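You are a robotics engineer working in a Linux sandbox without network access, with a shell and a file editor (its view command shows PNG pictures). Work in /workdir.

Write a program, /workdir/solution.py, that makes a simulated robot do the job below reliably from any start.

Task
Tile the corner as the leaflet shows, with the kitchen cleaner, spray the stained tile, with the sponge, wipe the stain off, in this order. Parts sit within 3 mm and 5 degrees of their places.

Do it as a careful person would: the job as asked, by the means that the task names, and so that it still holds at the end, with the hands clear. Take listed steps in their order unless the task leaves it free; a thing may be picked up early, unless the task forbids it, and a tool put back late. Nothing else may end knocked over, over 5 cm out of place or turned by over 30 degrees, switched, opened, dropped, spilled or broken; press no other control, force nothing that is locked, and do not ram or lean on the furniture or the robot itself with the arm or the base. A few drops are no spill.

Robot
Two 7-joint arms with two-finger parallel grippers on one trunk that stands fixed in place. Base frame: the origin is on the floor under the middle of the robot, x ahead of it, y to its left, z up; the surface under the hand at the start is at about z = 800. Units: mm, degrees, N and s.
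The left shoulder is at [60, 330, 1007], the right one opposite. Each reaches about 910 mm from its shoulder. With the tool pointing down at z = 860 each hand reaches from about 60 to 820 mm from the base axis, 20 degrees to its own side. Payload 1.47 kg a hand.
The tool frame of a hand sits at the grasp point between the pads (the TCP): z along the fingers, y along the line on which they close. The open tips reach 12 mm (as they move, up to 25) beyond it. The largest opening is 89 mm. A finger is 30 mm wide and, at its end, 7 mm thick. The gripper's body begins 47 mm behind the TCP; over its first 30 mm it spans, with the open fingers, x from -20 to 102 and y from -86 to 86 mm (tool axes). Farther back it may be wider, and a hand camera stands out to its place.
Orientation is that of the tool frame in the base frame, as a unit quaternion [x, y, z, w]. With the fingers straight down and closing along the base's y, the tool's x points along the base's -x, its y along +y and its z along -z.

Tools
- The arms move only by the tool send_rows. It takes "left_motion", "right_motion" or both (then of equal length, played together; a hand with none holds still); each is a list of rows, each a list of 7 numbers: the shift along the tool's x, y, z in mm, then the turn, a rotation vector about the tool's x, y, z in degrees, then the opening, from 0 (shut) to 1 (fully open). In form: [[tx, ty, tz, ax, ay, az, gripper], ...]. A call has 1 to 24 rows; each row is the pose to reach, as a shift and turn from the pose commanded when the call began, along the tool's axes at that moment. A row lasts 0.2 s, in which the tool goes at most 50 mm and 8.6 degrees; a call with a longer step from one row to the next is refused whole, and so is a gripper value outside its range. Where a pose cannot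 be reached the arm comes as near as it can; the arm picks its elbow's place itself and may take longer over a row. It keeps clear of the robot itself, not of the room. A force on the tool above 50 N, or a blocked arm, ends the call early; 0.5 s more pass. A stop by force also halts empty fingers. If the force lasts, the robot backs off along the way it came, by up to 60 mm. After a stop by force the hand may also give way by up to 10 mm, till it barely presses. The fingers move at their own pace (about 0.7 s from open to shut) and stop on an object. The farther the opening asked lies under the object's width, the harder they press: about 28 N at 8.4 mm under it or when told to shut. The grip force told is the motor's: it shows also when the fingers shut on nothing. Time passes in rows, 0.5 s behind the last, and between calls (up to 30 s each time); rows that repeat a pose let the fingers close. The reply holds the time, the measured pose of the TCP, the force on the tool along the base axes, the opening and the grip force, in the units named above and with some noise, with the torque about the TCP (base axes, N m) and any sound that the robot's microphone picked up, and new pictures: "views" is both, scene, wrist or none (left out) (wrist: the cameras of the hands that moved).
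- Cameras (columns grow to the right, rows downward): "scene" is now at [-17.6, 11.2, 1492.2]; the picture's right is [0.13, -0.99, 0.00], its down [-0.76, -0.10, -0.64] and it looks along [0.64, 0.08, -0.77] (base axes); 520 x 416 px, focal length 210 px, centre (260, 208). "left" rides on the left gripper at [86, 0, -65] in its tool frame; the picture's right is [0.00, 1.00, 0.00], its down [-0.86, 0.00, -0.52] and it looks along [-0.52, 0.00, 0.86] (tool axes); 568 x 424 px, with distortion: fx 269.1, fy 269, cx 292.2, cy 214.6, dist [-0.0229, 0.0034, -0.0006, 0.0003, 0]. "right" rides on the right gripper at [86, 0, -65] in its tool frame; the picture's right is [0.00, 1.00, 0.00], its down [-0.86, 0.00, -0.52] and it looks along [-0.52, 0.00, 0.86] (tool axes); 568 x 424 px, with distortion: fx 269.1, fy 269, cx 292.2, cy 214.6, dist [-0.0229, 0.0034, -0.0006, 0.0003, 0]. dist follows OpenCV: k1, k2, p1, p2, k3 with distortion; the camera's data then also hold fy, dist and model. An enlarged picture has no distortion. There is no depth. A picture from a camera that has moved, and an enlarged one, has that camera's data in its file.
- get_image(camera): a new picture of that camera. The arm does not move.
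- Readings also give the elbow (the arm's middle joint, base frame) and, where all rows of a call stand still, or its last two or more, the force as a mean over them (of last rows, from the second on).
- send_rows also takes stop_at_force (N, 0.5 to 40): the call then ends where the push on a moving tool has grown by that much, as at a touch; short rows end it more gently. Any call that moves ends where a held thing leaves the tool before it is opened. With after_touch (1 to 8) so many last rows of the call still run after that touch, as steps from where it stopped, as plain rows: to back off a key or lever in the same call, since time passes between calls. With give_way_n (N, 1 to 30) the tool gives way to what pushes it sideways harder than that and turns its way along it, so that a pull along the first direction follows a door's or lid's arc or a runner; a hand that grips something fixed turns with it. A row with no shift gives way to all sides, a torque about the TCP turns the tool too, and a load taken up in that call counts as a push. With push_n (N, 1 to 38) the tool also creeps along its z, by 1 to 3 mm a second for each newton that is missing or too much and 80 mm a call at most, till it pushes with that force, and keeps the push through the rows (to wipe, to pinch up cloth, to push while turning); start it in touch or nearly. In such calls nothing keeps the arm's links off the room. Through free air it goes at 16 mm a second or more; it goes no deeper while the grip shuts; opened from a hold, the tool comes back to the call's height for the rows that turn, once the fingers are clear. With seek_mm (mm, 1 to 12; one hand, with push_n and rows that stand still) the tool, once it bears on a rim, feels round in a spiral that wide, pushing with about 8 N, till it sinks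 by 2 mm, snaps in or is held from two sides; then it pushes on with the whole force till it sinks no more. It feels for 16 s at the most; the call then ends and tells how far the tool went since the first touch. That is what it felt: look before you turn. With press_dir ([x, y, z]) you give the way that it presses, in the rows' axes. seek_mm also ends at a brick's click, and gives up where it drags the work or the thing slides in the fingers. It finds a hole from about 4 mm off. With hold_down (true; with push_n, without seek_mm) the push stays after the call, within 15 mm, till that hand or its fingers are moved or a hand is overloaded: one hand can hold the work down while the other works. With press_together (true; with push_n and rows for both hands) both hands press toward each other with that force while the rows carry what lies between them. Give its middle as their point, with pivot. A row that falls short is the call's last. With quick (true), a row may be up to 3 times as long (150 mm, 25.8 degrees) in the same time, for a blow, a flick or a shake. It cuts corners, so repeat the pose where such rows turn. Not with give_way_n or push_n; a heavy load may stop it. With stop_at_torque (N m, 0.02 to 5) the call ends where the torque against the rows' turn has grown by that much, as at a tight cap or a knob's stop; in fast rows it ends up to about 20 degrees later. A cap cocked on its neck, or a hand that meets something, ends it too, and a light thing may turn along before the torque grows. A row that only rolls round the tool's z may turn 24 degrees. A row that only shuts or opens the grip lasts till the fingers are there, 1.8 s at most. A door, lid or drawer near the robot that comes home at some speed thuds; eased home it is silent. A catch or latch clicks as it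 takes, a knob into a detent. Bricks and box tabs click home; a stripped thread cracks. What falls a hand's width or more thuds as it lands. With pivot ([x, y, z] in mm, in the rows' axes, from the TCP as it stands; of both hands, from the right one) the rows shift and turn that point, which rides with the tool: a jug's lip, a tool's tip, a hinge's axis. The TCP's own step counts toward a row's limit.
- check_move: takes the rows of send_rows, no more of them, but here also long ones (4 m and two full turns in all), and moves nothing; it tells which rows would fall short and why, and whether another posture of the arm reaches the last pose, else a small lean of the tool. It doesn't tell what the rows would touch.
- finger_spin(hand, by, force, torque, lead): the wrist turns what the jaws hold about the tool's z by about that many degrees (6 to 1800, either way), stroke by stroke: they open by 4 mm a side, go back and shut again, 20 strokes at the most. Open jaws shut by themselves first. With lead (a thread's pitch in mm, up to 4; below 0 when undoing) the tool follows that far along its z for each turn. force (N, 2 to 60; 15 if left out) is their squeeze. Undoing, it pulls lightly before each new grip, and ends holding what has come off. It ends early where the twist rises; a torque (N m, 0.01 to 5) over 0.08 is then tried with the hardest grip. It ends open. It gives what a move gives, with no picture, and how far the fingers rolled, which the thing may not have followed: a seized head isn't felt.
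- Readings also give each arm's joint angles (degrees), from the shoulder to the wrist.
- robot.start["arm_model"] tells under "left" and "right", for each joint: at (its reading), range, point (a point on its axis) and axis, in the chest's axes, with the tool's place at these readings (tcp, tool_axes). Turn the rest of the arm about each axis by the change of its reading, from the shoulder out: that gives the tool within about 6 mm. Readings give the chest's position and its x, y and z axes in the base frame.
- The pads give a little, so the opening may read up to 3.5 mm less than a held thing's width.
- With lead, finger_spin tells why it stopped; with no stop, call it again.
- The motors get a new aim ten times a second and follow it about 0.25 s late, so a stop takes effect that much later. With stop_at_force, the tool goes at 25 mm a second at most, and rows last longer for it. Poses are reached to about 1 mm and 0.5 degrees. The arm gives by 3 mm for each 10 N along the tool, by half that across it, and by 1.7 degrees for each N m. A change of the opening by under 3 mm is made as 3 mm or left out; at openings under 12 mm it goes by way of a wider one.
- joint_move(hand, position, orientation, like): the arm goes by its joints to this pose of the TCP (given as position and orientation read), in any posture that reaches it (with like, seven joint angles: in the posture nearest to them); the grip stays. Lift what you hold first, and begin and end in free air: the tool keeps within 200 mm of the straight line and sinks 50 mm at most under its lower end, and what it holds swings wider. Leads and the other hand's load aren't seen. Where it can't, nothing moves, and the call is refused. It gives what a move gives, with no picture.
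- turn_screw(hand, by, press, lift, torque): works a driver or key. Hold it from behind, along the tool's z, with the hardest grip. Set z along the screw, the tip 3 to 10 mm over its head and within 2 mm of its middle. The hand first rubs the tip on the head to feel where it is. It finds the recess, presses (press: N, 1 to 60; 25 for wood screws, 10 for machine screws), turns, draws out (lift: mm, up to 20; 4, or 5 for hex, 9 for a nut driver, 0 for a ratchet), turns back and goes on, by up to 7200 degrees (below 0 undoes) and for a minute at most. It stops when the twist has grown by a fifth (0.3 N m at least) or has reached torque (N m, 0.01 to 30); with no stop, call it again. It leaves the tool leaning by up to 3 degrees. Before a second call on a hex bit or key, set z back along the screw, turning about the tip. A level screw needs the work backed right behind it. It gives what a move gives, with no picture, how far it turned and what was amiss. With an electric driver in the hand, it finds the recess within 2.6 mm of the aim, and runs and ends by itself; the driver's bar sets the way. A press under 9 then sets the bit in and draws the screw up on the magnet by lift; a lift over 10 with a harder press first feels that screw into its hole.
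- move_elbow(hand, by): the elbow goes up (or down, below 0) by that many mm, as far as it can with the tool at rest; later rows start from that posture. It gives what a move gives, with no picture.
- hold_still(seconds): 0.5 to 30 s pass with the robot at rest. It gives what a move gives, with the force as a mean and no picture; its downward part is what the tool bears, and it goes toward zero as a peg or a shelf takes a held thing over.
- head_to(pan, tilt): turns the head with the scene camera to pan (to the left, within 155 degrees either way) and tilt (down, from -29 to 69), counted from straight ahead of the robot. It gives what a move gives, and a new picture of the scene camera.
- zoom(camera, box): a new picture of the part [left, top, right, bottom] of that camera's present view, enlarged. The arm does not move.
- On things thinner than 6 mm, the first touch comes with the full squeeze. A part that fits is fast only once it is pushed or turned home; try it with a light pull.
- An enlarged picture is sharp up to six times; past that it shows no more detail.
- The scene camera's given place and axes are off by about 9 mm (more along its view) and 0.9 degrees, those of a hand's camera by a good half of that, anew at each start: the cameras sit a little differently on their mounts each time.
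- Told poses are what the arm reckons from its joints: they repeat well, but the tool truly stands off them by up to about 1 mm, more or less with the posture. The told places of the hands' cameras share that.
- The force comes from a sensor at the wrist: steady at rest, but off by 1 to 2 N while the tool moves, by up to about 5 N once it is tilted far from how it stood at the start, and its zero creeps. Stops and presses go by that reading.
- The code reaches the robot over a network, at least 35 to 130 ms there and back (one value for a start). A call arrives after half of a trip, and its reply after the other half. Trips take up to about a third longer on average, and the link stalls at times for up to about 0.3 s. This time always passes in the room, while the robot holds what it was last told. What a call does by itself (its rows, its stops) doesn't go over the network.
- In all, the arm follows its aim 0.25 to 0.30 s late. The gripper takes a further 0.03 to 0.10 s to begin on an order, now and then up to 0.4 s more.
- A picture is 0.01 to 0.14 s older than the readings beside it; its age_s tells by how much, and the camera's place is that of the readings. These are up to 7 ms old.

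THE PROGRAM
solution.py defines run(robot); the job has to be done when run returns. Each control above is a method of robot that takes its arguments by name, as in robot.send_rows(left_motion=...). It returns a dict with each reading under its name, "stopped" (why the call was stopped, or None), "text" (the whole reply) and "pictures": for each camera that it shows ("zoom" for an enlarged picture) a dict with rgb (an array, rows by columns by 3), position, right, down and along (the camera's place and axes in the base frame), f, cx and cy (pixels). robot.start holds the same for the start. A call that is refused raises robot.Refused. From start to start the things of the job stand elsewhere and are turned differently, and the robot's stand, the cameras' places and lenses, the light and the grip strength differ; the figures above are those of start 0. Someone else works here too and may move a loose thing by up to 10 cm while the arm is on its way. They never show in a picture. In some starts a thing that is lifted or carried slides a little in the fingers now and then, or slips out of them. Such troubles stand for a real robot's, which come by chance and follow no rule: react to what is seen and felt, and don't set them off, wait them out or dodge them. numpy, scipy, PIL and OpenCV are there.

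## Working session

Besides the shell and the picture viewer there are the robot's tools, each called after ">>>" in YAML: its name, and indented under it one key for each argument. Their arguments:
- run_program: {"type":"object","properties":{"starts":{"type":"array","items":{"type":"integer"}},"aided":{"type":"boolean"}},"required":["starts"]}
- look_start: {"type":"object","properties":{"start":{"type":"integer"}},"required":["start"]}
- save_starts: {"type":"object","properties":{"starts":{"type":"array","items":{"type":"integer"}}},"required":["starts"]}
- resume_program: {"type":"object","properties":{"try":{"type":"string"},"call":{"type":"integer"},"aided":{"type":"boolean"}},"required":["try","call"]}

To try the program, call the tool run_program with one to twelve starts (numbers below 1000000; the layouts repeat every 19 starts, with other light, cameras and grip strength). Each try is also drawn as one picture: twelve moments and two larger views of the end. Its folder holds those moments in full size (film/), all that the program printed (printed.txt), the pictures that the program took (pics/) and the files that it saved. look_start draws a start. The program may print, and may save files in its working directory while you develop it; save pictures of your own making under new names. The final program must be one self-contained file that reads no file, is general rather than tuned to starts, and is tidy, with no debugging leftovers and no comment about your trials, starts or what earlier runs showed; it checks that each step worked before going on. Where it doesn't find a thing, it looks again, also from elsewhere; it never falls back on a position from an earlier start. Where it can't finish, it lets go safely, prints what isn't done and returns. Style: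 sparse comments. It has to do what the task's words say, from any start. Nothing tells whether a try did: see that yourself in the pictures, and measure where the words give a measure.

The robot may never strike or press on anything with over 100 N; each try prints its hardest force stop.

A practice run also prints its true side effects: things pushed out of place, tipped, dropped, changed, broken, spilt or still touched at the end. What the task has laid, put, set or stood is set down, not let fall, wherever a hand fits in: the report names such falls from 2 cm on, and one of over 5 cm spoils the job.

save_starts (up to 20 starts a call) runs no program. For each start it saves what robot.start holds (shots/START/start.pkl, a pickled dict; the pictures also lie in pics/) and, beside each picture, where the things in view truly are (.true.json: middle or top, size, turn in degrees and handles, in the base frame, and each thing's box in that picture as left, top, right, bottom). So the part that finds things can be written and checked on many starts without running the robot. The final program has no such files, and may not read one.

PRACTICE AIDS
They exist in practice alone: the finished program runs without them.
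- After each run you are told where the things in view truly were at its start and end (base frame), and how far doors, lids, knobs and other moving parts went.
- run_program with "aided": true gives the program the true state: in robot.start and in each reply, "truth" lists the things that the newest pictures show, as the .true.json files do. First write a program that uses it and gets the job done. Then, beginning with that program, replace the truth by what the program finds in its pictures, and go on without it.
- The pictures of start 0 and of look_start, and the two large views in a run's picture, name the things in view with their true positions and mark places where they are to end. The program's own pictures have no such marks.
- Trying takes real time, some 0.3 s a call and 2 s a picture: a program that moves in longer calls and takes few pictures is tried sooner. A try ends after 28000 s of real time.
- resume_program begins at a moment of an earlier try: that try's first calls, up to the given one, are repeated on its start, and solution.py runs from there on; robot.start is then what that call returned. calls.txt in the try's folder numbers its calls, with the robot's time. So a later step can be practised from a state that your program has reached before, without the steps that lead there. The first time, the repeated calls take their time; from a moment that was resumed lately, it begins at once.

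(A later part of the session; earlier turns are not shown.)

```bash
cd /workdir && cat src/a_base.py src/b_arm.py
```

```text
from contextlib import suppress
from dataclasses import dataclass, replace
from itertools import product

import cv2
import numpy as np
from scipy import ndimage, optimize
from scipy.spatial.transform import Rotation

X, Y, Z = np.eye(3)


class Trouble(Exception):
    pass


class Slipped(Trouble):
    pass


class FellShort(Trouble):
    pass


def vec(*a):
    return np.array(a, float)


def unit(a):
    return a / np.linalg.norm(a, axis=-1, keepdims=True)


def wrap(a, period=360):
    return (a + period / 2) % period - period / 2


def rot(axis, deg):
    return turned(unit(vec(*axis)) * deg)


def turned(by):
    return Rotation.from_rotvec(by, degrees=True).as_matrix()


def turn_of(R):
    return Rotation.from_matrix(R).as_rotvec(degrees=True)


def azimuth(v):
    return np.degrees(np.arctan2(v[1], v[0]))


def level(heading):
    return rot(Z, heading) @ X


def leaning(toward, deg):
    return rot(np.cross(Z, toward), deg)


def tool(heading, pitch=90):
    """Tool axes with the fingers pitched down from that heading and the camera on top."""
    return rot(Z, heading) @ rot(Y, pitch) @ vec((0, 0, 1), (0, -1, 0), (1, 0, 0))


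def heading_of(R):
    return azimuth(R[:, 1]) + 90


def tip(opening):
    """How far the fingertips stand beyond the TCP."""
    return np.sqrt(55 ** 2 - (opening / 2 - 9) ** 2) - 30.2


class Arm:
    """One arm with its camera. Poses are in its work frame: the base's at first, later the panel's."""

    def __init__(self, robot, side):
        self.robot, self.side = robot, side
        self.sign = 1 if side == 'left' else -1
        self.origin, self.axes = np.zeros(3), np.eye(3)
        self.mount, self.neutral = np.zeros(6), np.zeros(3)
        self.read(robot.start)
        self.opening, self.pressing, self.held = self.width, False, None
        self.resync()
        chest = vec(*robot.start['chest axes']).T
        self.shoulder = chest @ robot.start['arm_model'][side]['point'][0] + robot.start['chest position']
        # The last joint tells which way round the wrist is wound.
        wound = -self.sign * (robot.start[side + '_joint angles'][6] - 20)
        self.wound = -wound + wrap(heading_of(self.R) + wound)

    def local(self, p):
        return (vec(*p) - self.origin) @ self.axes

    def rebase(self, origin, yaw):
        turn = rot(Z, yaw)
        self.aim, self.aim_R, self.wound = (self.aim - origin) @ turn, turn.T @ self.aim_R, self.wound - yaw
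        self.origin, self.axes = self.origin + self.axes @ origin, self.axes @ turn
        self.read(self.reply)

    def read(self, reply):
        self.reply = reply
        self.p = self.local(reply[self.side + '_position'])
        self.R = self.axes.T @ Rotation.from_quat(reply[self.side + '_orientation']).as_matrix()
        self.moment = vec(*reply[self.side + '_moment']) @ self.axes
        self.width = reply[self.side + '_width']
        return reply

    def resync(self):
        self.aim, self.aim_R = self.p.copy(), self.R.copy()

    def short(self):
        return np.linalg.norm(self.p - self.aim) > 6 or np.linalg.norm(turn_of(self.R.T @ self.aim_R)) > 4

    def bearing(self, p):
        return azimuth(p - self.local(self.shoulder))

    def spare(self, p, R):
        """How many mm of reach the arm has left at this pose."""
        hand = R[:, 2]
        flange = p - 150 * hand - self.local(self.shoulder)
        wrist = flange - 97 * hand - 76 * unit(flange - hand * (flange @ hand))
        return 649 - np.linalg.norm(wrist)

    def rows(self, way, step, turn):
        """Short steps through these poses, turning the way that keeps the wrist within its range."""
        rows, p, R = [], self.aim, self.aim_R
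        h0 = self.wound + wrap(heading_of(R) - self.wound)
        for goal, G in way:
            near = h0 if np.linalg.norm(turn_of(R.T @ G)) < 30 else -50 * self.sign
            h1 = near + wrap(heading_of(G) - near)
            lean = rot(Z, -h0) @ R
            rest = turn_of(lean.T @ rot(Z, -h1) @ G)
            n = np.ceil(max(np.linalg.norm(goal - p) / step, (abs(h1 - h0) + np.linalg.norm(rest)) / turn, 1))
            for t in np.arange(1, n + 1) / n:
                h = h0 + (h1 - h0) * t
                rows.append((p + (goal - p) * t, rot(Z, h) @ lean @ turned(rest * t), h))
            p, R, h0 = goal, G, h1
        return rows

    def follow(self, way, opening=None, step=40, turn=8, loose=False, **options):
        """Moves through these poses; True if the touch asked for ended the move."""
        if opening is not None:
            self.opening = opening
        rows = self.rows(way, step, turn)
        for i in range(0, len(rows), 24):
            part = rows[i:i + 24]
            motion = [[*(self.aim_R.T @ (p - self.aim)).tolist(), *turn_of(self.aim_R.T @ R).tolist(),
                       min(float(self.opening) / 89, 1.0)] for p, R, _ in part]
            stopped = self.read(self.robot.send_rows(**{self.side + '_motion': motion}, views='none', **options))['stopped']
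            self.aim, self.aim_R, self.wound = part[-1]
            loaded, self.pressing = self.pressing or 'push_n' in options, 'push_n' in options
            if self.short() and not (stopped or loaded or loose):
                self.read(self.robot.hold_still(seconds=1))
            short = self.short() and not loose
            if stopped or short or loaded:
                self.resync()
            lost = stopped and 'left the tool' in stopped
            if self.held and (lost and self.side + ' hand' in stopped or self.width < 3):
                self.held = None
                raise Slipped(f'the {self.side} hand lost what it held')
            if lost:
                return self.follow(way[-1:] if i else way, None, step, turn, **options)
            if stopped and 'as much as was asked' in stopped:
                return True
            if stopped:
                raise Trouble(f'the {self.side} arm was {stopped}')
            if short and not loaded:
                raise FellShort(f'the {self.side} arm could not reach its goal')
        return False

    def go(self, p, R=None, opening=None, **options):
        return self.follow([(vec(*p), self.aim_R if R is None else R)], opening, **options)

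    def shift(self, by, **options):
        return self.go(self.aim + by, **options)

    def within(self, p, R):
        """This place, or the nearest one toward the shoulder that the arm reaches."""
        inward = unit((self.local(self.shoulder) - p) * (1, 1, 0))
        return next((q for q in (p + inward * d for d in range(0, 400, 10)) if self.spare(q, R) > 15), p)

    def rise(self, height):
        if self.aim[2] < height - 30:
            self.follow([(self.within(vec(*self.aim[:2], z), self.aim_R), self.aim_R)
                         for z in sorted({min(self.aim[2] + 100, height), height})])

    def unwind(self, height=300, slack=35):
        """Brings the elbow back on top, with the hand high up, if it has wandered."""
        if abs(self.reply[self.side + '_joint angles'][2]) >= slack:
            with suppress(FellShort):
                self.rise(height)
            self.swing(self.within(vec(*self.aim[:2], max(self.aim[2], height)), self.aim_R), self.aim_R)

    def hop(self, p, R, opening=None, height=165):
        """Up, across and down to a pose; by way of another posture if a joint comes to its end."""
        over = self.within(vec(*p[:2], height), R) if p[2] < height else p
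        try:
            self.rise(height)
            self.go(over, R, opening)
        except FellShort:
            self.unwind(height + 130, 0)
            self.swing(self.within(vec(*over[:2], height + 130), R), R)
            self.go(over, R, opening)
        if p[2] < height:
            self.go(p, step=30)

    def swing(self, p, R, roll=0):
        """Goes through free air by the joints, to arrive with the elbow on top and the forearm rolled about so far."""
        bearing, heading = self.bearing(p - R[:, 2] * 250), wrap(heading_of(R) + 50 * self.sign) - 50 * self.sign
        like = [-self.sign * (bearing + azimuth(self.axes[:, 0])), -20, 0, 110, roll, 70, self.sign * (heading - bearing) - roll]
        pose = {'position': (self.origin + self.axes @ p).tolist(), 'orientation': Rotation.from_matrix(self.axes @ R).as_quat().tolist()}
        for _ in range(2):
            try:
                stopped = self.read(self.robot.joint_move(hand=self.side, like=vec(*like).tolist(), **pose))['stopped']
            except self.robot.Refused:
                self.go(p, R)
                continue
            self.resync()
            self.wound = heading
            if stopped:
                raise Trouble(f'the {self.side} arm was {stopped}')
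            return

    def park(self):
        spot = self.local((300, 450 * self.sign, 1200))
        if np.linalg.norm(self.p - spot) > 20:
            self.hop(spot, tool(-90 * self.sign), 89, spot[2] - 60)
            self.unwind(spot[2], 50)

    def grip(self, opening):
        self.held, closing = None, opening < self.width
        self.go(self.aim, opening=opening, loose=True)
        if closing and self.width > 3 and self.reply[self.side + '_finger_force'] > 3:
            self.held = self.aim, self.aim_R
        return self.width

    def set_down(self, p, R, room=8, height=190):
        """Carries what it holds over the walls to this pose and lets it go there."""
        self.hop(p + Z * 20, R, height=max(height, p[2] + 100))
        self.touch(p - Z * 3, force=4, step=2)
        self.let_go(room)

    def let_go(self, room=30):
        self.grip(min(self.width + room, 89))
        self.shift(-self.aim_R[:, 2] * 50, step=15)

    def withdraw(self):
        """Puts what it holds back where it took it, and draws the hand back."""
        if self.held:
            with suppress(Slipped):
                self.set_down(*self.held, height=self.held[0][2] + 180)
        self.shift(-self.aim_R[:, 2] * 30, step=15, loose=True)

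    def touch(self, goal, R=None, force=3.5, step=1, **options):
        """Goes toward a pose till it touches something."""
        step = max(step, np.linalg.norm(goal - self.aim) / 23.9)
        return self.go(goal, R, step=step, stop_at_force=force, **options)

    def feel(self, way, expected, beyond=3, **options):
        """Touches something about `expected` mm along that way; a stop well short of it is tried again."""
        start = self.aim
        for _ in range(3):
            touched = self.touch(start + way * (expected + beyond), **options)
            if not touched or (self.p - start) @ way > expected - 1.5:
                break
        return touched

    def probe(self, point, R, above=9, beyond=4, wary=False):
        """The height at which the lowest corner of the shut fingers meets something about this point, or None."""
        corner = R @ vec(*(-np.sign(R[2, :2].round(2)) * (15, 7)), tip(0))
        if self.go(point - corner + Z * above, R, 0, step=20, **({'stop_at_force': 10} if wary else {})):
            self.shift(Z * 20)
            return None
        if not self.feel(-Z, above, beyond):
            return None
        height = self.p[2] + corner[2] - 0.4
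        self.shift(Z * above, step=10)
        return height

    def drag(self, p, by, R):
        """Presses down on a thing with the shut fingers at about this pose and slides it."""
        self.go(p + Z * 18, R, 0, step=25)
        if self.touch(p - Z * 8, step=2):
            way = [(self.aim, R)] * 4 + [(self.aim + by, R)] * 4
            # A tile that snaps down into its place can stop the arm by the jolt.
            with suppress(Trouble):
                self.follow(way, step=np.linalg.norm(by) / 15.5, push_n=6, press_dir=(R.T @ -Z).tolist())
        self.shift(Z * 40, step=8)

    def look(self):
        return View(self, self.robot.get_image(camera=self.side)['pictures'][self.side])

    def look_from(self, p, R, opening=89, height=165):
        """Takes a picture from this pose, or from as near to it as the arm reaches."""
        self.hop(self.within(p, R), R, opening, height)
        return self.look()


def gaze(target, R, distance, up=0):
    """The pose from which a hand's camera has this target in the middle of its picture, or so many degrees above it."""
    return target - R @ (vec(86, 0, -65) + rot(Y, up) @ vec(-0.52, 0, 0.86) * distance), R
```

```bash
cd /workdir && cat src/c_eye.py src/d_panel.py src/e_faces.py src/z_run.py src/dbg.py ex_all.py ex_drop.py
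```

```text
class View:
    """A picture from a hand's camera. Colours are log brightness, red over blue, and green over both."""

    def __init__(self, arm, picture):
        self.arm, self.picture = arm, picture
        self.p, self.R = arm.p, arm.R
        self.told = arm.local(picture['position'])
        self.told_axes = arm.axes.T @ vec(picture['right'], picture['down'], picture['along']).T
        r, g, b = np.log(cv2.GaussianBlur(picture['rgb'].astype('f4'), (0, 0), 0.7) + 6).transpose(2, 0, 1)
        self.colours = np.dstack([(r + g + b) / 3, r - b, g - (r + b) / 2])
        self.free = np.zeros(r.shape, 'u1')
        self.free[3:-3, 3:-3] = 1
        w, z = arm.width / 2, tip(arm.width)
        outline = [(w - 3, z + 3), (w + 12, z + 3), (w + 24, z - 45), (w + 45, z - 62), (w - 22, z - 70), (w - 4, z - 48)]
        for side in (1, -1):
            finger = vec(*[(x, side * y, z) for x in (-17, 17) for y, z in outline])
            uv = self.project(self.p + finger @ self.R.T).clip(-3000, 3000)
            cv2.fillPoly(self.free, [uv[:6].astype('i4')], 0)
            cv2.fillPoly(self.free, [uv[6:].astype('i4')], 0)
            for i in range(6):
                cv2.fillConvexPoly(self.free, uv[[i, (i + 1) % 6, (i + 1) % 6 + 6, i + 6]].astype('i4'), 0)

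    @property
    def eye(self):
        return self.told + self.R @ self.arm.mount[:3]

    def project(self, points):
        pic = self.picture
        q = (points - self.eye) @ (self.R @ turned(self.arm.mount[3:]) @ self.R.T @ self.told_axes)
        x, y = (np.clip(q[..., i] / np.maximum(q[..., 2], 0.1), -3, 3) for i in (0, 1))
        k1, k2, p1, p2, k3 = pic.get('dist', np.zeros(5))
        r = np.minimum(x * x + y * y, 2.5)
        u = x * k + 2 * p1 * x * y + p2 * (r + 2 * x * x)
        v = y * k + 2 * p2 * x * y + p1 * (r + 2 * y * y)
        return np.stack([pic['f'] * u + pic['cx'], pic.get('fy', pic['f']) * v + pic['cy']], -1) - 0.5

    def pixels(self, uv):
        """Colours at a table of picture positions; NaN where the fingers or the border are in the way."""
        uv = uv.astype('f4')
        colours = cv2.remap(self.colours, uv, None, cv2.INTER_LINEAR)
        colours[cv2.remap(self.free, uv, None, cv2.INTER_NEAREST) == 0] = np.nan
        return colours

    def sample(self, points):
        return self.pixels(self.project(points))

    def profiles(self, points, along, outward, offsets):
        """Colours across lines through these points, with the points' pixels and the lines' normals."""
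        uv = self.project(points)
        t = unit(self.project(points + along) - uv + 1e-9)
        n = t[:, ::-1] * (1, -1)
        n *= np.sign(((self.project(points + outward) - uv) * n).sum(1))[:, None]
        across = uv[:, None] + offsets[..., None] * n[:, None]
        return np.mean([self.pixels(across + k * t[:, None]) for k in (-3, -1.5, 0, 1.5, 3)], 0), uv, n

    def scale(self, points):
        return self.picture['f'] / np.maximum((points - self.eye) @ self.told_axes[:, 2], 1)


def grid(centre, yaw, half, step):
    """Level points round a centre; the first index runs along that yaw."""
    a, b = (np.arange(-(h // step), h // step + 1) * step for h in half)
    return centre + a[:, None, None] * level(yaw) + b[:, None] * level(yaw + 90)


def peaks(score, offsets):
    """Where each row is highest, between its samples, and how high."""
    score = np.nan_to_num(score, nan=-9)
    rows, k = np.arange(len(score)), score.argmax(1).clip(1, score.shape[1] - 2)
    a, b, c = (score[rows, k + i] for i in (-1, 0, 1))
    at = offsets[rows, k] + np.clip((a - c) / (2 * (a - 2 * b + c) - 1e-9), -1, 1) * (offsets[:, 1] - offsets[:, 0])
    return at, np.where((b >= a) & (b >= c) & (np.minimum(a, c) > -9), b, 0)


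def softened(misses, scale):
    """Misses weighted so that stray ones count little in a fit."""
    return np.sign(misses) * scale * np.sqrt(np.log1p((misses / scale) ** 2))


def blocked(points, eye, boxes):
    """Which points lie behind one of these upright boxes, each given as its low and high corner."""
    ray = (eye - points)[:, None, None] + 1e-9
    t = (boxes - points[:, None, None]) / ray
    enter, leave = t.min(2).max(-1), t.max(2).min(-1)
    return ((enter < leave) & (leave > 0) & (enter < 1)).any(1)


# The panel's frame: origin in the middle of its floor, x toward the back wall.
PITCH, RIB, BACK, SIDE, WALL_TOP = 116, 5, 69.2, -185, 101
WALLS = vec([(BACK - 2, SIDE - 14, -20), (BACK + 14, 188, WALL_TOP + 2)], [(-72, SIDE - 14, -20), (BACK, SIDE + 2, WALL_TOP + 2)])
WALLS_AND_RACK = vec([(BACK - 2, SIDE, -40), (BACK + 90, 190, WALL_TOP + 2)], [(-75, -362, -40), (BACK + 90, SIDE + 2, WALL_TOP + 2)])
RIBS = PITCH * vec(*[[(-.5, y, 0), (.5, y, 0)] for y in (-1, -.5, .5, 1, 1.5)],
                   *[[(x, -.5, 0), (x, .5, 0)] for x in (-1 / 6, 1 / 6)], [(-.5, -1.5, 0), (-.5, 1.5, 0)]) + Z * RIB / 3


def on_panel(p):
    return abs(p[0]) < BACK and abs(p[1]) < -SIDE


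def hand_clear(p, R, opening):
    """Whether the hand, coming along its fingers to this pose, keeps off the walls and the rack."""
    w, z = opening / 2, tip(opening)
    fingers = [(x, s * y, h) for x in (-16, 16) for s in (1, -1) for y, h in ((w + 8, z), (w + 24, z - 45))]
    body = [(x, s * (w + 45 if x < 30 else 45), -45) for x in (-20, 20, 60, 102) for s in (-1, -0.5, 0, 0.5, 1)]
    return not blocked(p + vec(*fingers, *body) @ R.T, p - R[:, 2] * 2000, WALLS_AND_RACK).any()


def rib_points(spacing):
    points, along = [], []
    for a, b in RIBS:
        length = np.linalg.norm(b - a)
        for s in np.arange(6, length - 5, spacing):
            points.append(a + (b - a) * s / length)
            along.append(unit(b - a))
    return vec(*points), vec(*along)


def spot_panel(view, centre, half):
    """Searches the view for the pattern of the dark ribs: how well it matches, its middle and its yaw."""
    points, along = rib_points(4)
    best = -1, None, None
    for yaw, height in product(range(-15, 16, 3), (-10, 0, 10)):
        table = grid(centre + Z * height, yaw, half, 2)
        light, score = view.sample(table)[..., 0], 0
        for i in (0, 1):
            lines = np.nan_to_num(np.minimum(np.roll(light, 3, i), np.roll(light, -3, i)) - light, nan=0.02).clip(0, 0.15)
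            pattern = np.zeros((61, 177), 'f4')
            pattern[tuple(np.round(points[along[:, i] == 0, :2] / 2 + (30, 88)).astype(int).T)] = 1
            score = score + cv2.filter2D(cv2.GaussianBlur(lines, (0, 0), 1), -1, pattern / pattern.sum() - 1 / pattern.size)
        at = np.unravel_index(score.argmax(), score.shape)
        if score[at] > best[0]:
            best = score[at], table[at], yaw
    return best


def fit_panel(arm, views, origin, yaw, reaches, give=0.05):
    """Fits the panel's pose and the error of the camera's mount to the ribs; also tells the share of them found."""
    points, along = rib_points(7)
    across = np.cross(Z, along)
    state, floor = np.r_[origin, yaw, arm.mount], origin[2]
    for reach in reaches:
        origin, turn, seen = state[:3], rot(Z, state[3]), []
        for view in views:
            placed = origin + points @ turn.T
            scale = view.scale(placed)
            offsets = np.linspace(-1, 1, 41) * np.maximum(reach * scale, 2)[:, None]
            line = placed, along @ turn.T, across @ turn.T
            _, uv, n = view.profiles(*line, offsets)
            half = sum(abs(((view.project(placed + d) - uv) * n).sum(1)) for d in (across @ turn.T, Z * RIB / 2))[:, None]
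            light = np.exp([view.profiles(*line, offsets + d)[0][..., 0] for d in (-half - 1, -half + 1, half - 1, half + 1)])
            at, height = peaks((light[0] - light[1] - light[2] + light[3]) / np.fmax.reduce(light, (0, 2))[:, None], offsets)
            ok = (height > 0.12) & ~blocked(points, (view.eye - origin) @ turn, WALLS)
            seen.append((view, points[ok], (uv + at[:, None] * n)[ok], n[ok] / scale[ok, None]))

        def edges(s):
            arm.mount = s[4:]
            return np.concatenate([((view.project(s[:3] + p @ rot(Z, s[3]).T) - uv) * n).sum(1) for view, p, uv, n in seen])

        def misfit(s):
            return np.r_[softened(edges(s), max(reach / 8, 0.4)), (s[2] - floor) / give, s[4:] / (3, 3, 4, 0.4, 0.4, 0.4)]

        state = optimize.least_squares(misfit, state).x
    return state[:3], state[3], (abs(edges(state)) < 0.7).sum() / len(views) / len(points)


def register(arm, origin, yaw):
    """Looks at the empty panel from several sides, touches its floor and makes it the arm's work frame, if it is there."""
    def view_from(heading, pitch, distance, side):
        target = origin + level(yaw + 90) * side * arm.sign
        return arm.look_from(*gaze(target, tool(yaw - heading * arm.sign, pitch), distance), height=origin[2] + 130)

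    arm.mount = np.zeros(6)
    views = [view_from(180, 90, 300, 40)]
    origin, yaw, share = fit_panel(arm, views, *spot_panel(views[0], origin, (120, 240))[1:], (12, 6, 3), give=30)
    for reach in (25, 4):
        floor = share > 0.6 and arm.probe(origin + level(yaw + 90) * 87 * arm.sign, arm.aim_R, reach, reach)
        if not floor:
            return False
        origin = vec(*origin[:2], floor)
    origin, yaw, _ = fit_panel(arm, views, origin, yaw, (12, 6, 3))
    for stance in ((180, 75, 240, 130), (165, 75, 240, -70), (90, 90, 240, -10), (90, 65, 240, 80), (20, 60, 240, 110)):
        views.append(view_from(*stance))
        origin, yaw, _ = fit_panel(arm, views, origin, yaw, (14, 9, 5, 3))
    origin, yaw, share = fit_panel(arm, views, origin, yaw, (2, 1.5))
    if share < 0.5 or np.linalg.norm(arm.mount[:3]) > 20:
        arm.mount = np.zeros(6)
        return False
    arm.neutral = np.nanmedian(views[0].sample(grid(origin, yaw, (50, 160), 4)), (0, 1))
    arm.rebase(origin, yaw)
    return True


def find_panel(arm, first=None):
    if first and register(arm, *first):
        return
    for x, y in ((400, 100), (400, -80), (400, 220), (520, 60), (300, 60)):
        view = arm.look_from(vec(x, y, 1150), tool(-170 * arm.sign, 85), height=1150)
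        score, origin, yaw = spot_panel(view, vec(x + 50, y, 835), (300, 450))
        if score > 0.05 and register(arm, vec(*origin[:2], 835), yaw):
            return
    raise Trouble('the corner panel was not found')


WEIGHTS = vec(1, 1.6, 1.6).astype('f4')


def rectangles(view, size, centre, half, yaws, wanted, step=1.5):
    """Level rectangles of this size with four clear edges and the wanted colour, best first, as (score, middle, yaw)."""
    def mean(image, a, b):
        return cv2.blur(image, (int(b / step) // 2 * 2 + 1, int(a / step) // 2 * 2 + 1))

    found, gap = [], 2
    for yaw in yaws:
        c, s = abs(level(yaw)[:2])
        table = grid(centre, yaw, (c * half[0] + s * half[1] + size[0] / 2 + 9, s * half[0] + c * half[1] + size[1] / 2 + 9), step)
        colours = view.sample(table)
        seen = np.isfinite(colours[..., :1]).astype('f4')
        colours = np.nan_to_num(colours)
        edges = []
        for i in (0, 1):
            both = np.roll(seen, gap, i) * np.roll(seen, -gap, i)
            jump = (np.roll(colours, gap, i) - np.roll(colours, -gap, i)) * both * WEIGHTS
            piece, rest = ((0, size[1] * 0.7), (0, 0)) if i == 0 else ((size[0] * 0.2, 0), (size[0] * 0.75, 0))
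            share = mean(mean(both, *piece), *rest)
            strength = mean(np.linalg.norm(mean(jump, *piece), axis=2), *rest) / np.maximum(share, 0.5)
            strength = np.maximum(strength, 0.15 * (share < 0.3))
            edges += [np.roll(strength, round(k * size[i] / 2 / step), i) for k in (-1, 1)]
        inner = size[0] - 8, size[1] - 6
        share = mean(seen, *inner)[..., None]
        inside = mean(colours, *inner) / np.maximum(share, 0.1)
        spread = mean(colours[..., 1:] ** 2, *inner) / np.maximum(share, 0.1) - inside[..., 1:] ** 2
        score = np.sqrt(np.tanh(np.array(edges) / 0.6).prod(0)) ** 0.5 * np.exp(-spread.sum(2) / 0.02)
        score *= (share[..., 0] > 0.85) & wanted(inside - view.arm.neutral) & (abs(table - centre)[..., :2] <= half).all(2)
        for at in zip(*np.nonzero((score > 0.15) & (score == ndimage.maximum_filter(score, 9)))):
            found.append((score[at], table[at], yaw))
    best = []
    for item in sorted(found, key=lambda item: -item[0]):
        if all((abs((item[1] - p) @ rot(Z, yaw))[:2] > vec(*size) * 0.6 + 5).any() for _, p, yaw in best):
            best.append(item)
    return best


def fit_face(views, size, middle, R, give, sides=4):
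    """Fits a rectangle's pose to its edges; `give` is how freely it may shift along its normal and turn about its axes.

    Returns the pose and the share of each edge that was found where the pose has it."""
    points, outward, number = [], [], []
    for i, (d, length, width) in enumerate([(X, *size), (-X, *size), (Y, *size[::-1]), (-Y, *size[::-1])][:sides]):
        for s in np.linspace(-1, 1, 14 if width > 60 else 8) * (width / 2 - 5):
            points.append(d * length / 2 + np.cross(Z, d) * s)
            outward.append(d)
            number.append(i)
    points, outward, number = vec(*points), vec(*outward), np.array(number)
    state = np.zeros(6)
    for reach in (5, 3, 2):
        turn, seen, visible = R @ turned(state[3:]), [], []
        placed = middle + R @ state[:3] + points @ turn.T
        for view in views:
            scale = view.scale(placed)
            offsets = np.linspace(-1, 1, 33) * (reach * scale + 1)[:, None]
            (first, uv, n), (inner, *_), (outer, *_) = (
                view.profiles(placed, np.cross(Z, outward) @ turn.T, outward @ turn.T, offsets + d) for d in (-2.5, -0.9, 0.9))
            passed = np.fmax.accumulate(np.linalg.norm((first - first[:, :1]) * WEIGHTS, axis=2), 1)
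            at, height = peaks(np.linalg.norm((outer - inner) * WEIGHTS, axis=2) * np.exp(-(passed / 0.25) ** 2), offsets)
            clear = np.isfinite(outer[:, 16, 0]) & ~blocked(placed, view.eye, WALLS)
            ok = clear & (height > 0.05)
            seen.append((view, points[ok], (uv + at[:, None] * n)[ok], n[ok] / scale[ok, None], number[ok]))
            visible.append(number[clear])

        def misfit(s):
            edges = [((view.project(middle + R @ s[:3] + p @ (R @ turned(s[3:])).T) - uv) * n).sum(1) for view, p, uv, n, _ in seen]
            return np.concatenate([*edges, s / (30, 30, *give)])

        fit = optimize.least_squares(misfit, state, loss='cauchy', f_scale=max(reach / 5, 0.4))
        state = fit.x
    good = np.concatenate([item[4] for item in seen])[abs(fit.fun[:-6]) < 0.8]
    share = np.bincount(good, minlength=sides) / np.maximum(np.bincount(np.concatenate(visible), minlength=sides), 4)
    return middle + R @ state[:3], R @ turned(state[3:]), share


def glazed(colour):
    return (abs(colour[..., 1]) < 0.22) & (abs(colour[..., 2]) < 0.15)


def tilted_faces(view, size, centre, half, wanted):
    """Rectangles of this size and colour in any lie that the view shows whole, as (middle, axes), the clearest first."""
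    faces = []
    for scale, narrow in product((0.94, 1.03), (1, 0.8, 0.62, 0.45)):
        seeming = size[0] * scale, size[1] * scale * narrow
        for score, p, yaw in rectangles(view, seeming, centre, half, range(0, 180, 6), wanted, 2)[:6]:
            ray, across = view.eye - p, level(yaw + 90)
            facing = np.arctan2(ray @ across, ray[2])
            for roll in np.degrees(facing + vec(1, -1) * np.arccos(narrow * np.cos(facing))) if score > 0.33 else ():
                p, R, share = fit_face([view], size, view.eye - ray / scale, leaning(across, roll) @ rot(Z, yaw), (10, 10, 10, 30))
                if share.min() > 0.35 and share.mean() > 0.76 and abs(p[2] - centre[2]) < 40 and R[2, 2] > 0.3:
                    faces.append((share.mean(), p, R))
    faces.sort(key=lambda face: -face[0])
    return [(p, R) for i, (_, p, R) in enumerate(faces) if all(np.linalg.norm(p - face[1]) > 8 for face in faces[:i])]


def find_work(right, left):
    right.park()
    find_panel(left)
    left.park()
    find_panel(right, (left.origin, azimuth(left.axes[:, 0])))


def tile_floors(right, left):
    empty, rests = list(CELLS), []
    while empty:
        arm, other = (right, left) if empty[0].hand == 'right' else (left, right)
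        other.park()
        empty.remove(tile_floor(arm, empty, rests))


def run(robot):
    right, left = Arm(robot, 'right'), Arm(robot, 'left')
    steps = [('finding the panel', lambda: find_work(right, left)), ('tiling the floor', lambda: tile_floors(right, left)),
             ('setting the skirting', lambda: tile_walls(right)), ('spraying and wiping the stain', lambda: clean_tile(right, left))]
    try:
        while steps:
            steps[0][1]()
            steps.pop(0)
    except (Trouble, robot.Refused) as trouble:
        print(f'Not done: {", ".join(name for name, _ in steps)} ({trouble}).')
    for arm in (left, right):
        try:
            if arm.held:
                arm.set_down(*arm.held)
            arm.park()
        except (Trouble, robot.Refused) as trouble:
            print(f'The {arm.side} hand could not be cleared ({trouble}).')
import pickle as _pk, time as _tm
np.set_printoptions(precision=1,suppress=True,linewidth=190)
LOG=[]; TRUTH=[[]]
_out=open('dbg.txt','w'); _print=print
def print(*a,**k): _print(*a,**k,file=_out,flush=True)
def _look(self):
    rep=self.robot.get_image(camera=self.side); TRUTH[0]=rep.get('truth') or []
    LOG.append(dict(side=self.side,pic=rep['pictures'][self.side],p=self.p,R=self.R,width=self.width,origin=self.origin,axes=self.axes,mount=self.mount,neutral=self.neutral,truth=rep.get('truth'),tag=TAG[-1],clock=self.reply['clock']))
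    return View(self,rep['pictures'][self.side])
Arm.look=_look
TAG=['']
def _fmt(r):
    if isinstance(r,(tuple,list)): return '('+' '.join(_fmt(x) for x in r)+')'
    if isinstance(r,np.ndarray): return str(r) if r.ndim==1 else 'R'
    if isinstance(r,(float,np.floating)): return f'{r:.2f}'
    return str(r) if isinstance(r,(int,bool,str,np.bool_,type(None))) else type(r).__name__
def _trace(name,owner=None,show=None):
    f=getattr(owner,name) if owner else globals().get(name)
    if f is None: return
    def g(*a,**k):
        TAG.append(name)
        try: r=f(*a,**k)
        except Exception as e:
            A=a[0]; print(' '*len(TAG)+name,'RAISED',repr(e),*([A.p,'q',np.round(A.reply[A.side+'_joint angles']).astype(int).tolist(),A.reply['clock']] if isinstance(A,Arm) else [])); raise
        finally: TAG.pop()
        print(' '*len(TAG)+name,show(r,*a,**k) if show else _fmt(r)); return r
    setattr(owner,name,g) if owner else globals().__setitem__(name,g)
def tr(A,name,near):
    ts=[t for t in A.robot.get_image(camera=A.side).get('truth') or [] if name in t['name']]
    if ts:
        t=min(ts,key=lambda t:np.linalg.norm(A.local(t['centre'])-near)); return f"TRUE {A.local(t['centre'])-near} {t.get('yaw')} {t.get('tilt')} {t.get('foot_top_z')}"
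def qs(A): return 'q'+str(np.round(A.reply[A.side+'_joint angles']).astype(int).tolist()).replace(' ','')+f" t{A.reply['clock']}"
_feel=Arm.feel
def _f(self,way,expected,*a,**k):
    s=self.aim; TAG.append('feel')
    try: r=_feel(self,way,expected,*a,**k)
    finally: TAG.pop()
    if TAG[-1]!='probe': print(' '*len(TAG)+f' feel {bool(r)} {(self.p-s)@way-expected:.1f}',end='')
    return r
Arm.feel=_f
_trace('probe',Arm,lambda r,A,p,*a,**k:f'{_fmt(r)} for {p}')
_trace('register',None,lambda r,A,*a:f'{r} {A.side} {A.origin} {azimuth(A.axes[:,0]):.2f} {A.mount} {qs(A)}')
_trace('spot_panel'); _trace('loose_tiles'); _trace('pick_tile',None,lambda r,A,*a:f'{A.p} w {A.width} {qs(A)}')
_trace('lay_tile',None,lambda r,A,*a:qs(A)); _trace('seat_tile'); _trace('tile_floor',None,lambda r,A,*a:f'{r.middle} ======')
for _n in 'spot_standing stain spot_sponge spot_cleaner seat_skirting sight_skirting'.split(): _trace(_n)
_trace('pick_skirting',None,lambda r,A,*a:f'{_fmt(r)} w {A.width} {qs(A)}'); _trace('stand_skirting',None,lambda r,A,s,*a:f'{s.foot} {qs(A)}')
_touch=Arm.touch
def _to(self,goal,*a,**k):
    r=_touch(self,goal,*a,**k)
    if TAG[-1] in ('stand_skirting','pick_tile','pick_skirting') and (r or TAG[-1]=='stand_skirting'): print(' '*len(TAG)+f' touch {bool(r)} {self.p-goal} F{self.force}')
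    return r
Arm.touch=_to
def prep(robot):
    if 'arm_model' not in robot.start:
        s=_pk.load(open('/workdir/shots/10/start.pkl','rb'))
        for k in ('arm_model','chest axes','chest position'): robot.start[k]=s[k]
VERB=[0]
_follow=Arm.follow
def _fo(self,way,*a,**k):
    r=_follow(self,way,*a,**k)
    if VERB[0]: print('      .',r,self.p,'F',self.force,'w',self.width,'M',self.reply[self.side+'_moment'])
    return r
Arm.follow=_fo
def revive(robot,side,folder,wound=None):
    """An arm in the frame that it had in that run."""
    prep(robot); A=Arm(robot,side)
    e=[e for e in _pk.load(open(f'/workdir/runs/{folder}/log.pkl','rb')) if e['side']==side and e['origin'].any()][-1]
    A.rebase(e['origin'],azimuth(e['axes'][:,0])); A.mount=e['mount']; A.neutral=e['neutral']
    return A
for _n in 'take_cleaner set_cleaner squeeze scrub wipe_stain'.split(): _trace(_n,None,lambda r,A,*a:f'{_fmt(r)} {A.p} w {A.width} {A.reply[A.side+"_finger_force"]} F {A.force} {qs(A)}')
_trace('sight_cleaner',None,lambda r,A,*a:f'{_fmt(r)} {qs(A)}'); _trace('sight_sponge')
_trace('spot_held',None,lambda r,v,f,B:r and f'{(r[0]+B@rot(Y,r[1])@TRIGGER-f-B@TRIGGER)@B} {r[1]:.1f}')
_trace('carry_cleaner',None,lambda r,A,g,s,t:f'angle {g.angle:.0f} {s.yaw:.0f}->{t[1]:.0f} ---')
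_read=Arm.read; QLOG=[]
def _rd(self,reply):
    r=_read(self,reply); self.force=vec(*reply[self.side+'_ft_force'])@self.axes; QLOG.append((reply['clock'],self.side,reply[self.side+'_joint angles'],TAG[-1] if TAG else '')); return r
Arm.read=_rd

_grip=Arm.grip
def _gr(self,o):
    if o==14: print('     release F',self.force,'M',self.reply['right_moment'],self.p-self.aim)
    return _grip(self,o)
Arm.grip=_gr
_jm=Arm.swing
def _sw(self,*a):
    t=self.reply['clock']; n=len(QLOG); _jm(self,*a)
    print('      swing',self.side,len(QLOG)-n,round(self.reply['clock']-t,1),qs(self))
Arm.swing=_sw

def _ss(r,A,size,near,*a):
    T=[t for t in TRUTH[0] if ('white' if size==WHITE else 'grey') in t['name']]
    ref=(A.p if near is None else near) if r is None else r[0]
    t=min(T,key=lambda t:np.linalg.norm(A.local(t['centre'])-ref),default=None)
    ts=t and f"TRUE {A.local(t['centre'])} y{t['yaw']} t{t['tilt']}"
    if r is None: return f'None near {near} {ts}'
    F=r[1]; return f"{r[0]-F[:,2]*5} y{azimuth(F[:,0]):.0f} r{np.degrees(np.arctan2(F[2,1],F[2,2])):.0f} p{np.degrees(np.arcsin(F[2,0])):.0f} {ts} #{len(LOG)}"
_trace('sight_stray',None,_ss); _trace('stray_holds',None,lambda r,*a:len(r))
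_trace('put_back',None,lambda r,A,*a:f'{_fmt(r)} {qs(A)}'); _trace('slide_tile',None,lambda r,A,P,by:f'{A.p} by {by}'); _trace('recover_tile',None,lambda r,*a,**k:f'{r[0] and r[0].middle} {r[1] is not None}')
_run=run
for _n in 'tile_walls clean_tile find_work tile_floors spray_stain'.split(): _trace(_n,None,lambda r,A,*a,_n=_n:('TILED ' if _n=='tile_walls' else '')+qs(A))
def run(robot):
  try: _run(robot)
  except Exception as e:
    import traceback; print(traceback.format_exc()); _print('FAILED',repr(e))
  finally:
    _pk.dump(LOG,open('log.pkl','wb')); _pk.dump(QLOG,open('q.pkl','wb'))
_rng=np.random.default_rng(); DROPS=[0]; PER=2
_lay=lay_tile
def lay_tile(arm,cell,hold):
    if DROPS[0]>=PER: DROPS[0]=0; return _lay(arm,cell,hold)
    DROPS[0]+=1
    send=arm.robot.send_rows; left=[int(_rng.integers(4,36))]; n=[0]
    class Rb:
        def __getattr__(s,k): return getattr(robot0,k)
        def send_rows(s,**k):
            key=arm.side+'_motion'; rows=k[key]; n[0]+=1
            if left[0]>len(rows) and n[0]<3: left[0]-=len(rows); return send(**k)
            i=min(left[0],len(rows))-1
            k[key]=rows[:i]+[r[:6]+[(cell.size[1]+8)/89] for r in rows[i:i+2]]
            arm.read(send(**k)); arm.resync(); arm.held=None; arm.opening=cell.size[1]+8
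            print('   DROP',arm.p,f'{heading_of(arm.R):.0f}',cell.middle); raise Slipped('test')
    robot0=arm.robot; arm.robot=Rb()
    try: _lay(arm,cell,hold)
    finally: arm.robot=robot0
def run(robot):
  try:
    right,left=Arm(robot,'right'),Arm(robot,'left'); find_work(right,left); tile_floors(right,left)
  except Exception as e:
    import traceback; print(traceback.format_exc())
  finally: _pk.dump(LOG,open('log.pkl','wb'))
```

```bash
cd /workdir && cat src/f_things.py src/n_skirting.py
```

```text
def spot_standing(view, centre, half):
    """The middle and axes of the glaze of the nearest skirting tile that faces the view, or None."""
    table = grid(centre, 0, half, 1.5)

    def colour(offsets):
        colours = view.sample(table.reshape(-1, 1, 3) + offsets)
        count = np.isfinite(colours).sum(1)
        return (np.nansum(colours, 1) / np.where(count > 3, count, np.nan)).reshape(table.shape)

    down, along = -Z * np.linspace(10, 85, 10)[:, None], Y * np.linspace(-48, 48, 10)[:, None]
    sides = [np.linalg.norm((colour(down + s * Y * 54) - colour(down + s * Y * 59)) * WEIGHTS, axis=2) for s in (1, -1)]
    top = colour(along + X * 4.5)
    edges = [np.linalg.norm((top - colour(along + d)) * WEIGHTS, axis=2) for d in (X * 13, -Z * 7)]
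    score = np.nan_to_num(np.tanh(np.array(sides + edges) / 0.3).prod(0) ** 0.25) * glazed(top - view.arm.neutral)
    good = (score > max(0.35, 0.7 * score.max())) & (score == ndimage.maximum_filter(score, 15))
    for p in table[good]:
        middle, R, share = fit_face([view], (113, 85), p - Z * 42.5, vec(-Y, Z, -X).T, (10, 0.1, 10, 0.1), sides=3)
        if share.min() > 0.4 and share.mean() > 0.65:
            return middle - R[:, 1] * 10, R
    return None


def stain(view, middle, R):
    """How many square mm of the middle of a skirting tile's face are speckled dark."""
    a, b = np.meshgrid(np.arange(-48, 48.0), np.arange(-26, 26.0))
    light = view.sample(middle + a[..., None] * R[:, 0] + b[..., None] * R[:, 1])[..., 0]
    light = np.nan_to_num(light, nan=np.nanmedian(light))
    return int((cv2.morphologyEx(light, cv2.MORPH_BLACKHAT, np.ones((11, 1)))[5:-5] > 0.1).sum())


def orange(colour):
    return np.clip((colour[..., 1] - 0.55) / 0.4, 0, 1) * np.clip((colour[..., 1] / 2 - colour[..., 2] - 0.25) / 0.15, 0, 1)


def green(colour):
    return (colour[..., 2] > 0.11) & (colour[..., 2] - colour[..., 1] / 2 > 0.05)


def patches(view, wanted, centre, half):
    """Patches of a colour on the level plane through that centre: their points, 2 mm apart, and whether they are seen whole."""
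    table = grid(centre, 0, half, 2)
    colours = view.sample(table) - view.arm.neutral
    unseen = ndimage.binary_dilation(np.isnan(colours[..., 0]), border_value=1)
    labels, count = ndimage.label(wanted(colours) > 0.4)
    return [(table[labels == i], not unseen[labels == i].any())
            for i in np.nonzero(np.bincount(labels.ravel()) > 6)[0] if i]


def spot_sponge(view, centre, half):
    """The middle and yaw of the sponge's green top, or None."""
    for points, whole in patches(view, green, centre, half):
        middle, (a, b), yaw = cv2.minAreaRect(points[:, :2].astype('f4'))
        if whole and 78 < max(a, b) < 104 and 50 < min(a, b) < 72 and 4 * len(points) > 0.88 * a * b:
            return vec(*middle, centre[2]), yaw + 90 * (a < b)
    return None


def prism(width, *outline):
    return vec(*[(x, y, z) for x, z in outline for y in (-width / 2, width / 2)])


def drum(*rings):
    return vec(*[level(a) * r + Z * z for a in range(0, 360, 30) for r, z in rings])


# The cleaner's neck, collar, trigger, nozzle and head, from the middle of its foot, and which of them are orange.
CLEANER = [(drum((12.7, 185), (12.7, 208)), 0), (drum((15.5, 208), (15.5, 226), (11, 240)), 1),
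           (prism(10, (36, 243), (45, 243), (45, 201), (41, 201)), 1),
           (prism(13, (43, 251), (43, 265), (58, 251), (58, 265)), 1),
           (prism(25, (-41, 229), (-29, 262), (-20, 269), (43.5, 270), (43.5, 245)), 0)]


def likeness(views, foot, R):
    """How well a cleaner with this foot and these axes explains the orange in the views (0 to 1)."""
    common, total = 0, 50
    for view in views:
        order = (0, 1, 2, 3, 4) if (view.eye - foot) @ R[:, 0] < 43 else (0, 1, 2, 4, 3)
        outlines = [view.project(foot + CLEANER[i][0] @ R.T) for i in order]
        low, high = (np.vstack(outlines).min(0).astype(int) - 6).clip(0), (np.vstack(outlines).max(0).astype(int) + 7).clip(0)
        window = slice(low[1], high[1]), slice(low[0], high[0])
        free = view.free[window]
        if not free.size:
            total += 200
            continue
        seen = orange(view.colours[window] - view.arm.neutral) * free
        drawn = np.zeros((free.shape[0] * 3, free.shape[1] * 3, 2), 'u1')
        for uv, i in zip(outlines, order):
            cv2.fillConvexPoly(drawn, cv2.convexHull(((uv - low) * 48 + 16).astype('i4')), (255 * CLEANER[i][1], 255), shift=4)
        paint, body = cv2.resize(drawn, free.shape[::-1], interpolation=cv2.INTER_AREA).transpose(2, 0, 1) / 255
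        common += 2 * (paint * seen).sum()
        total += (paint ** 2 * free + seen ** 2 * np.maximum(body, 0.5 * cv2.dilate(body, np.ones((9, 9))))).sum()
    return common / total


def polish(misfit, start):
    simplex = start + 4 * np.eye(len(start) + 1, len(start), -1)
    return optimize.minimize(misfit, start, method='Nelder-Mead', options={'initial_simplex': simplex, 'xatol': 0.2, 'fatol': 0.002})


def spot_held(view, foot, B):
    """The foot of a cleaner held at about this pose and the angle by which it has swung between the pads, or None."""
    def pose(s):
        R = B @ rot(Y, s[2])
        return foot + B @ (s[0], 0, s[1] + 235) - R[:, 2] * 235, R

    def misfit(s):
        return -likeness([view], *pose(s))

    guesses = sorted(product(range(-40, 41, 8), range(-40, 9, 8), range(-20, 21, 10)), key=misfit)[:3]
    best = min((polish(misfit, vec(*guess)) for guess in guesses), key=lambda fit: fit.fun)
    return (pose(best.x)[0], best.x[2]) if best.fun < -0.6 else None


def spot_cleaner(views, centre, half):
    """The foot and nozzle heading of the cleaner, tried round every small orange patch, or None."""
    guesses = []
    for view in views:
        for points, _ in patches(view, orange, centre + Z * 260, vec(*half) + 60):
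            if len(points) < 250:
                tries = [np.r_[points.mean(0) - Z * 260 - level(h) * r, h] for h in range(0, 360, 8) for r in (50, 56)]
                guesses += sorted(((likeness(views, t[:3], rot(Z, t[3])), t) for t in tries), key=lambda guess: -guess[0])[:3]
    fits = [polish(lambda s: 1e-3 * (s[2] - centre[2]) ** 2 - likeness(views, s[:3], rot(Z, s[3])), t)
            for _, t in sorted(guesses, key=lambda guess: -guess[0])[:10]]
    best = min(fits, key=lambda fit: fit.fun, default=None)
    if best is None or best.fun > -0.68:
        return None
    return best.x[:3], wrap(best.x[3])


RACK, LENGTH, HEIGHT, THICK, SEATED_TOP = vec(-66, -302, 81), 113, 105, 9, 90.5
STAINED = 50


@dataclass
class Slot:
    """A slot at the foot of a wall. Its tile is fed, leaning `out`, into the end that lies toward `along`."""
    foot: np.ndarray
    out: np.ndarray
    along: np.ndarray
    filled: bool = False

    @property
    def edge(self):
        return self.foot + self.out * THICK + Z * (SEATED_TOP - RIB)

    def upright(self, arm):
        """The steepest hand that reaches the slot."""
        hands = [tool(azimuth(self.out) - 90, pitch) for pitch in (90, 75, 60, 50)]
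        return next((R for R in hands if arm.spare(self.foot + Z * 140, R) > 15), hands[-1])

    def hemmed(self, slots):
        return any(slot.filled and np.allclose(slot.foot, self.foot + self.along * PITCH) for slot in slots)


def sight_skirting(arm, near):
    """The middle of the top edge of the foremost tile in the rack, its yaw, and whether it is stained."""
    arm.unwind()
    for offset in ((0, 0, 0), (-40, 20, 20), (50, -20, 0), (0, 70, 30), (0, -70, 30)):
        p = near + offset
        for _ in range(3):
            view = arm.look_from(p + vec(-50, 0, 64), tool(180))
            found = spot_standing(view, vec(*p[:2], RACK[2]), (110, 80))
            if found is None:
                break
            middle, R = found
            old, p = p, vec(*(middle - R[:, 2] * THICK / 2)[:2], RACK[2])
            if np.linalg.norm(p - old) < 15:
                return p, azimuth(-R[:, 2]), stain(view, middle, R) > STAINED
    raise Trouble('no skirting tile was found in the rack')


def pick_skirting(arm, top, R):
    """Takes a tile by its upper edge; returns where the middle of its lower edge is in the tool's axes, or None."""
    p = top - Z * (12 - 8 * abs(R[2, 0])) - R[:, 2] * tip(THICK)
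    arm.hop(p + Z * 25, R, 25, height=p[2] + 50)
    if arm.touch(p, force=6, step=4) or abs(arm.grip(0) - THICK) > 3.5:
        arm.grip(25)
        arm.shift(Z * 40)
        return None
    return R.T @ (top - Z * HEIGHT - arm.p)


def stand_skirting(arm, slot, upright, hold, hemmed):
    """Lowers the tile's edge along the wall, dips one corner into the slot, feeds it to the slot's end and lets it slide home."""
    def pose(along, out, up, roll=0):
        M = leaning(n, 7) @ leaning(u, roll)
        corner = slot.foot + u * (LENGTH / 2 + along) + n * out + Z * up
        return corner - M @ (u * LENGTH / 2 - n * THICK / 2 + upright @ hold), M @ upright

    u, n = slot.along, slot.out
    room, roll = (0, 1.5) if hemmed else (1.5, 2.5)
    high = WALL_TOP + 18 - (upright @ hold)[2]
    arm.shift(Z * 30, step=12)
    arm.follow([(vec(*arm.aim[:2], high), arm.aim_R), (vec(*(slot.foot + n * 68 - upright @ hold)[:2], high), upright)], step=25, turn=6)
    for nudge, press in ((0, 1.5), (1.5, 2.5), (0, 3.5), (-1.5, 3.5), (3, 3.5)):
        # A touch on the floor tiles tells how far the tile hangs out of the fingers.
        arm.go(slot.foot + n * 38 + Z * (TILE - RIB + 14) - upright @ hold, upright, step=25, turn=6)
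        if not arm.feel(-Z, 14, 4):
            raise Slipped('the skirting tile is not in the hand')
        hold = upright.T @ vec(*(upright @ hold)[:2], TILE + 0.4 - arm.p[2])
        arm.follow([(arm.aim + Z * 12, upright), pose(nudge + room, 12, 14), pose(nudge + room, 4, 13)], step=10, turn=3)
        arm.resync()
        arm.follow([pose(nudge + room, -press, 12), pose(nudge - 2.5, -press, 7)], step=2)
        if not arm.touch(*pose(nudge - 2.5, -press, -2.5), force=4) or arm.p[2] < pose(0, 0, -1.2)[0][2]:
            arm.follow([pose(nudge - 2.5, -0.3, -3), pose(nudge - 2.5, -0.3, -7.5, roll), pose(nudge + 2.5, -0.3, -7.5, roll)], step=1, turn=0.7)
            arm.grip(14)
            arm.shift(Z * 40, step=10)
            return
        arm.follow([pose(nudge, 0, 18), pose(nudge, 15, 20)], step=4)
    raise Trouble('a skirting tile would not go into its slot')


def right_skirting(arm, slot):
    """Brings the shut fingers close to the tile's glaze, so that it tips back if it leans out."""
    n = slot.out
    R = leaning(n, 25) @ slot.upright(arm)
    front = slot.edge + n * 9 - Z * 12 - R[:, 2] * tip(0)
    arm.follow([(front + n * 20 + Z * 45, R), (front + n * 20, R)], 0, step=20)
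    arm.touch(front, step=2)
    arm.go(front + n * 4, step=1)
    arm.go(front + n * 15 + Z * 60, step=15)


def seat_skirting(arm, slot):
    """Feels whether the tile is down, and drags it off a divider that it rests on; False if the slot is empty."""
    R, u, edge = leaning(slot.out, 25) @ slot.upright(arm), slot.along, slot.edge + slot.out * 6
    for attempt in range(6):
        height = arm.probe(edge, R, 22, 8)
        if height is None:
            return False
        if height < SEATED_TOP + 2.5:
            right_skirting(arm, slot)
            return True
        ahead, behind = (arm.probe(edge + way * 30, R, 25, 8) or 0 for way in (u, -u))
        downhill = u * np.sign(behind - ahead + rot(Z, 120 * attempt)[1, 0])
        arm.drag(arm.aim + (u - downhill) * 30 - Z * 20, downhill * 30, R)
    raise Trouble('a skirting tile would not sink into its slot')


def tile_walls(arm):
    slots = [*(Slot(vec(BACK, i * PITCH, RIB), -X, Y * (i or 1)) for i in (0, 1, -1)), Slot(vec(0, SIDE, RIB), Y, -X)]
    near, failures = RACK, 0
    while not all(slot.filled for slot in slots):
        top, yaw, stained = sight_skirting(arm, near)
        slot = next((slot for slot in slots[not stained:] if not slot.filled), slots[0])
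        upright, near = slot.upright(arm), top
        try:
            hold = pick_skirting(arm, top, rot(Z, 180 + yaw - azimuth(slot.out)) @ upright)
            if hold is None:
                raise Slipped('a skirting tile could not be taken')
            stand_skirting(arm, slot, upright, hold, slot.hemmed(slots))
        except Slipped:
            failures += 1
            if failures > 6:
                raise
            continue
        if not seat_skirting(arm, slot):
            raise Trouble('a skirting tile does not sit in its slot')
        slot.filled, near = True, top + X * 48
```

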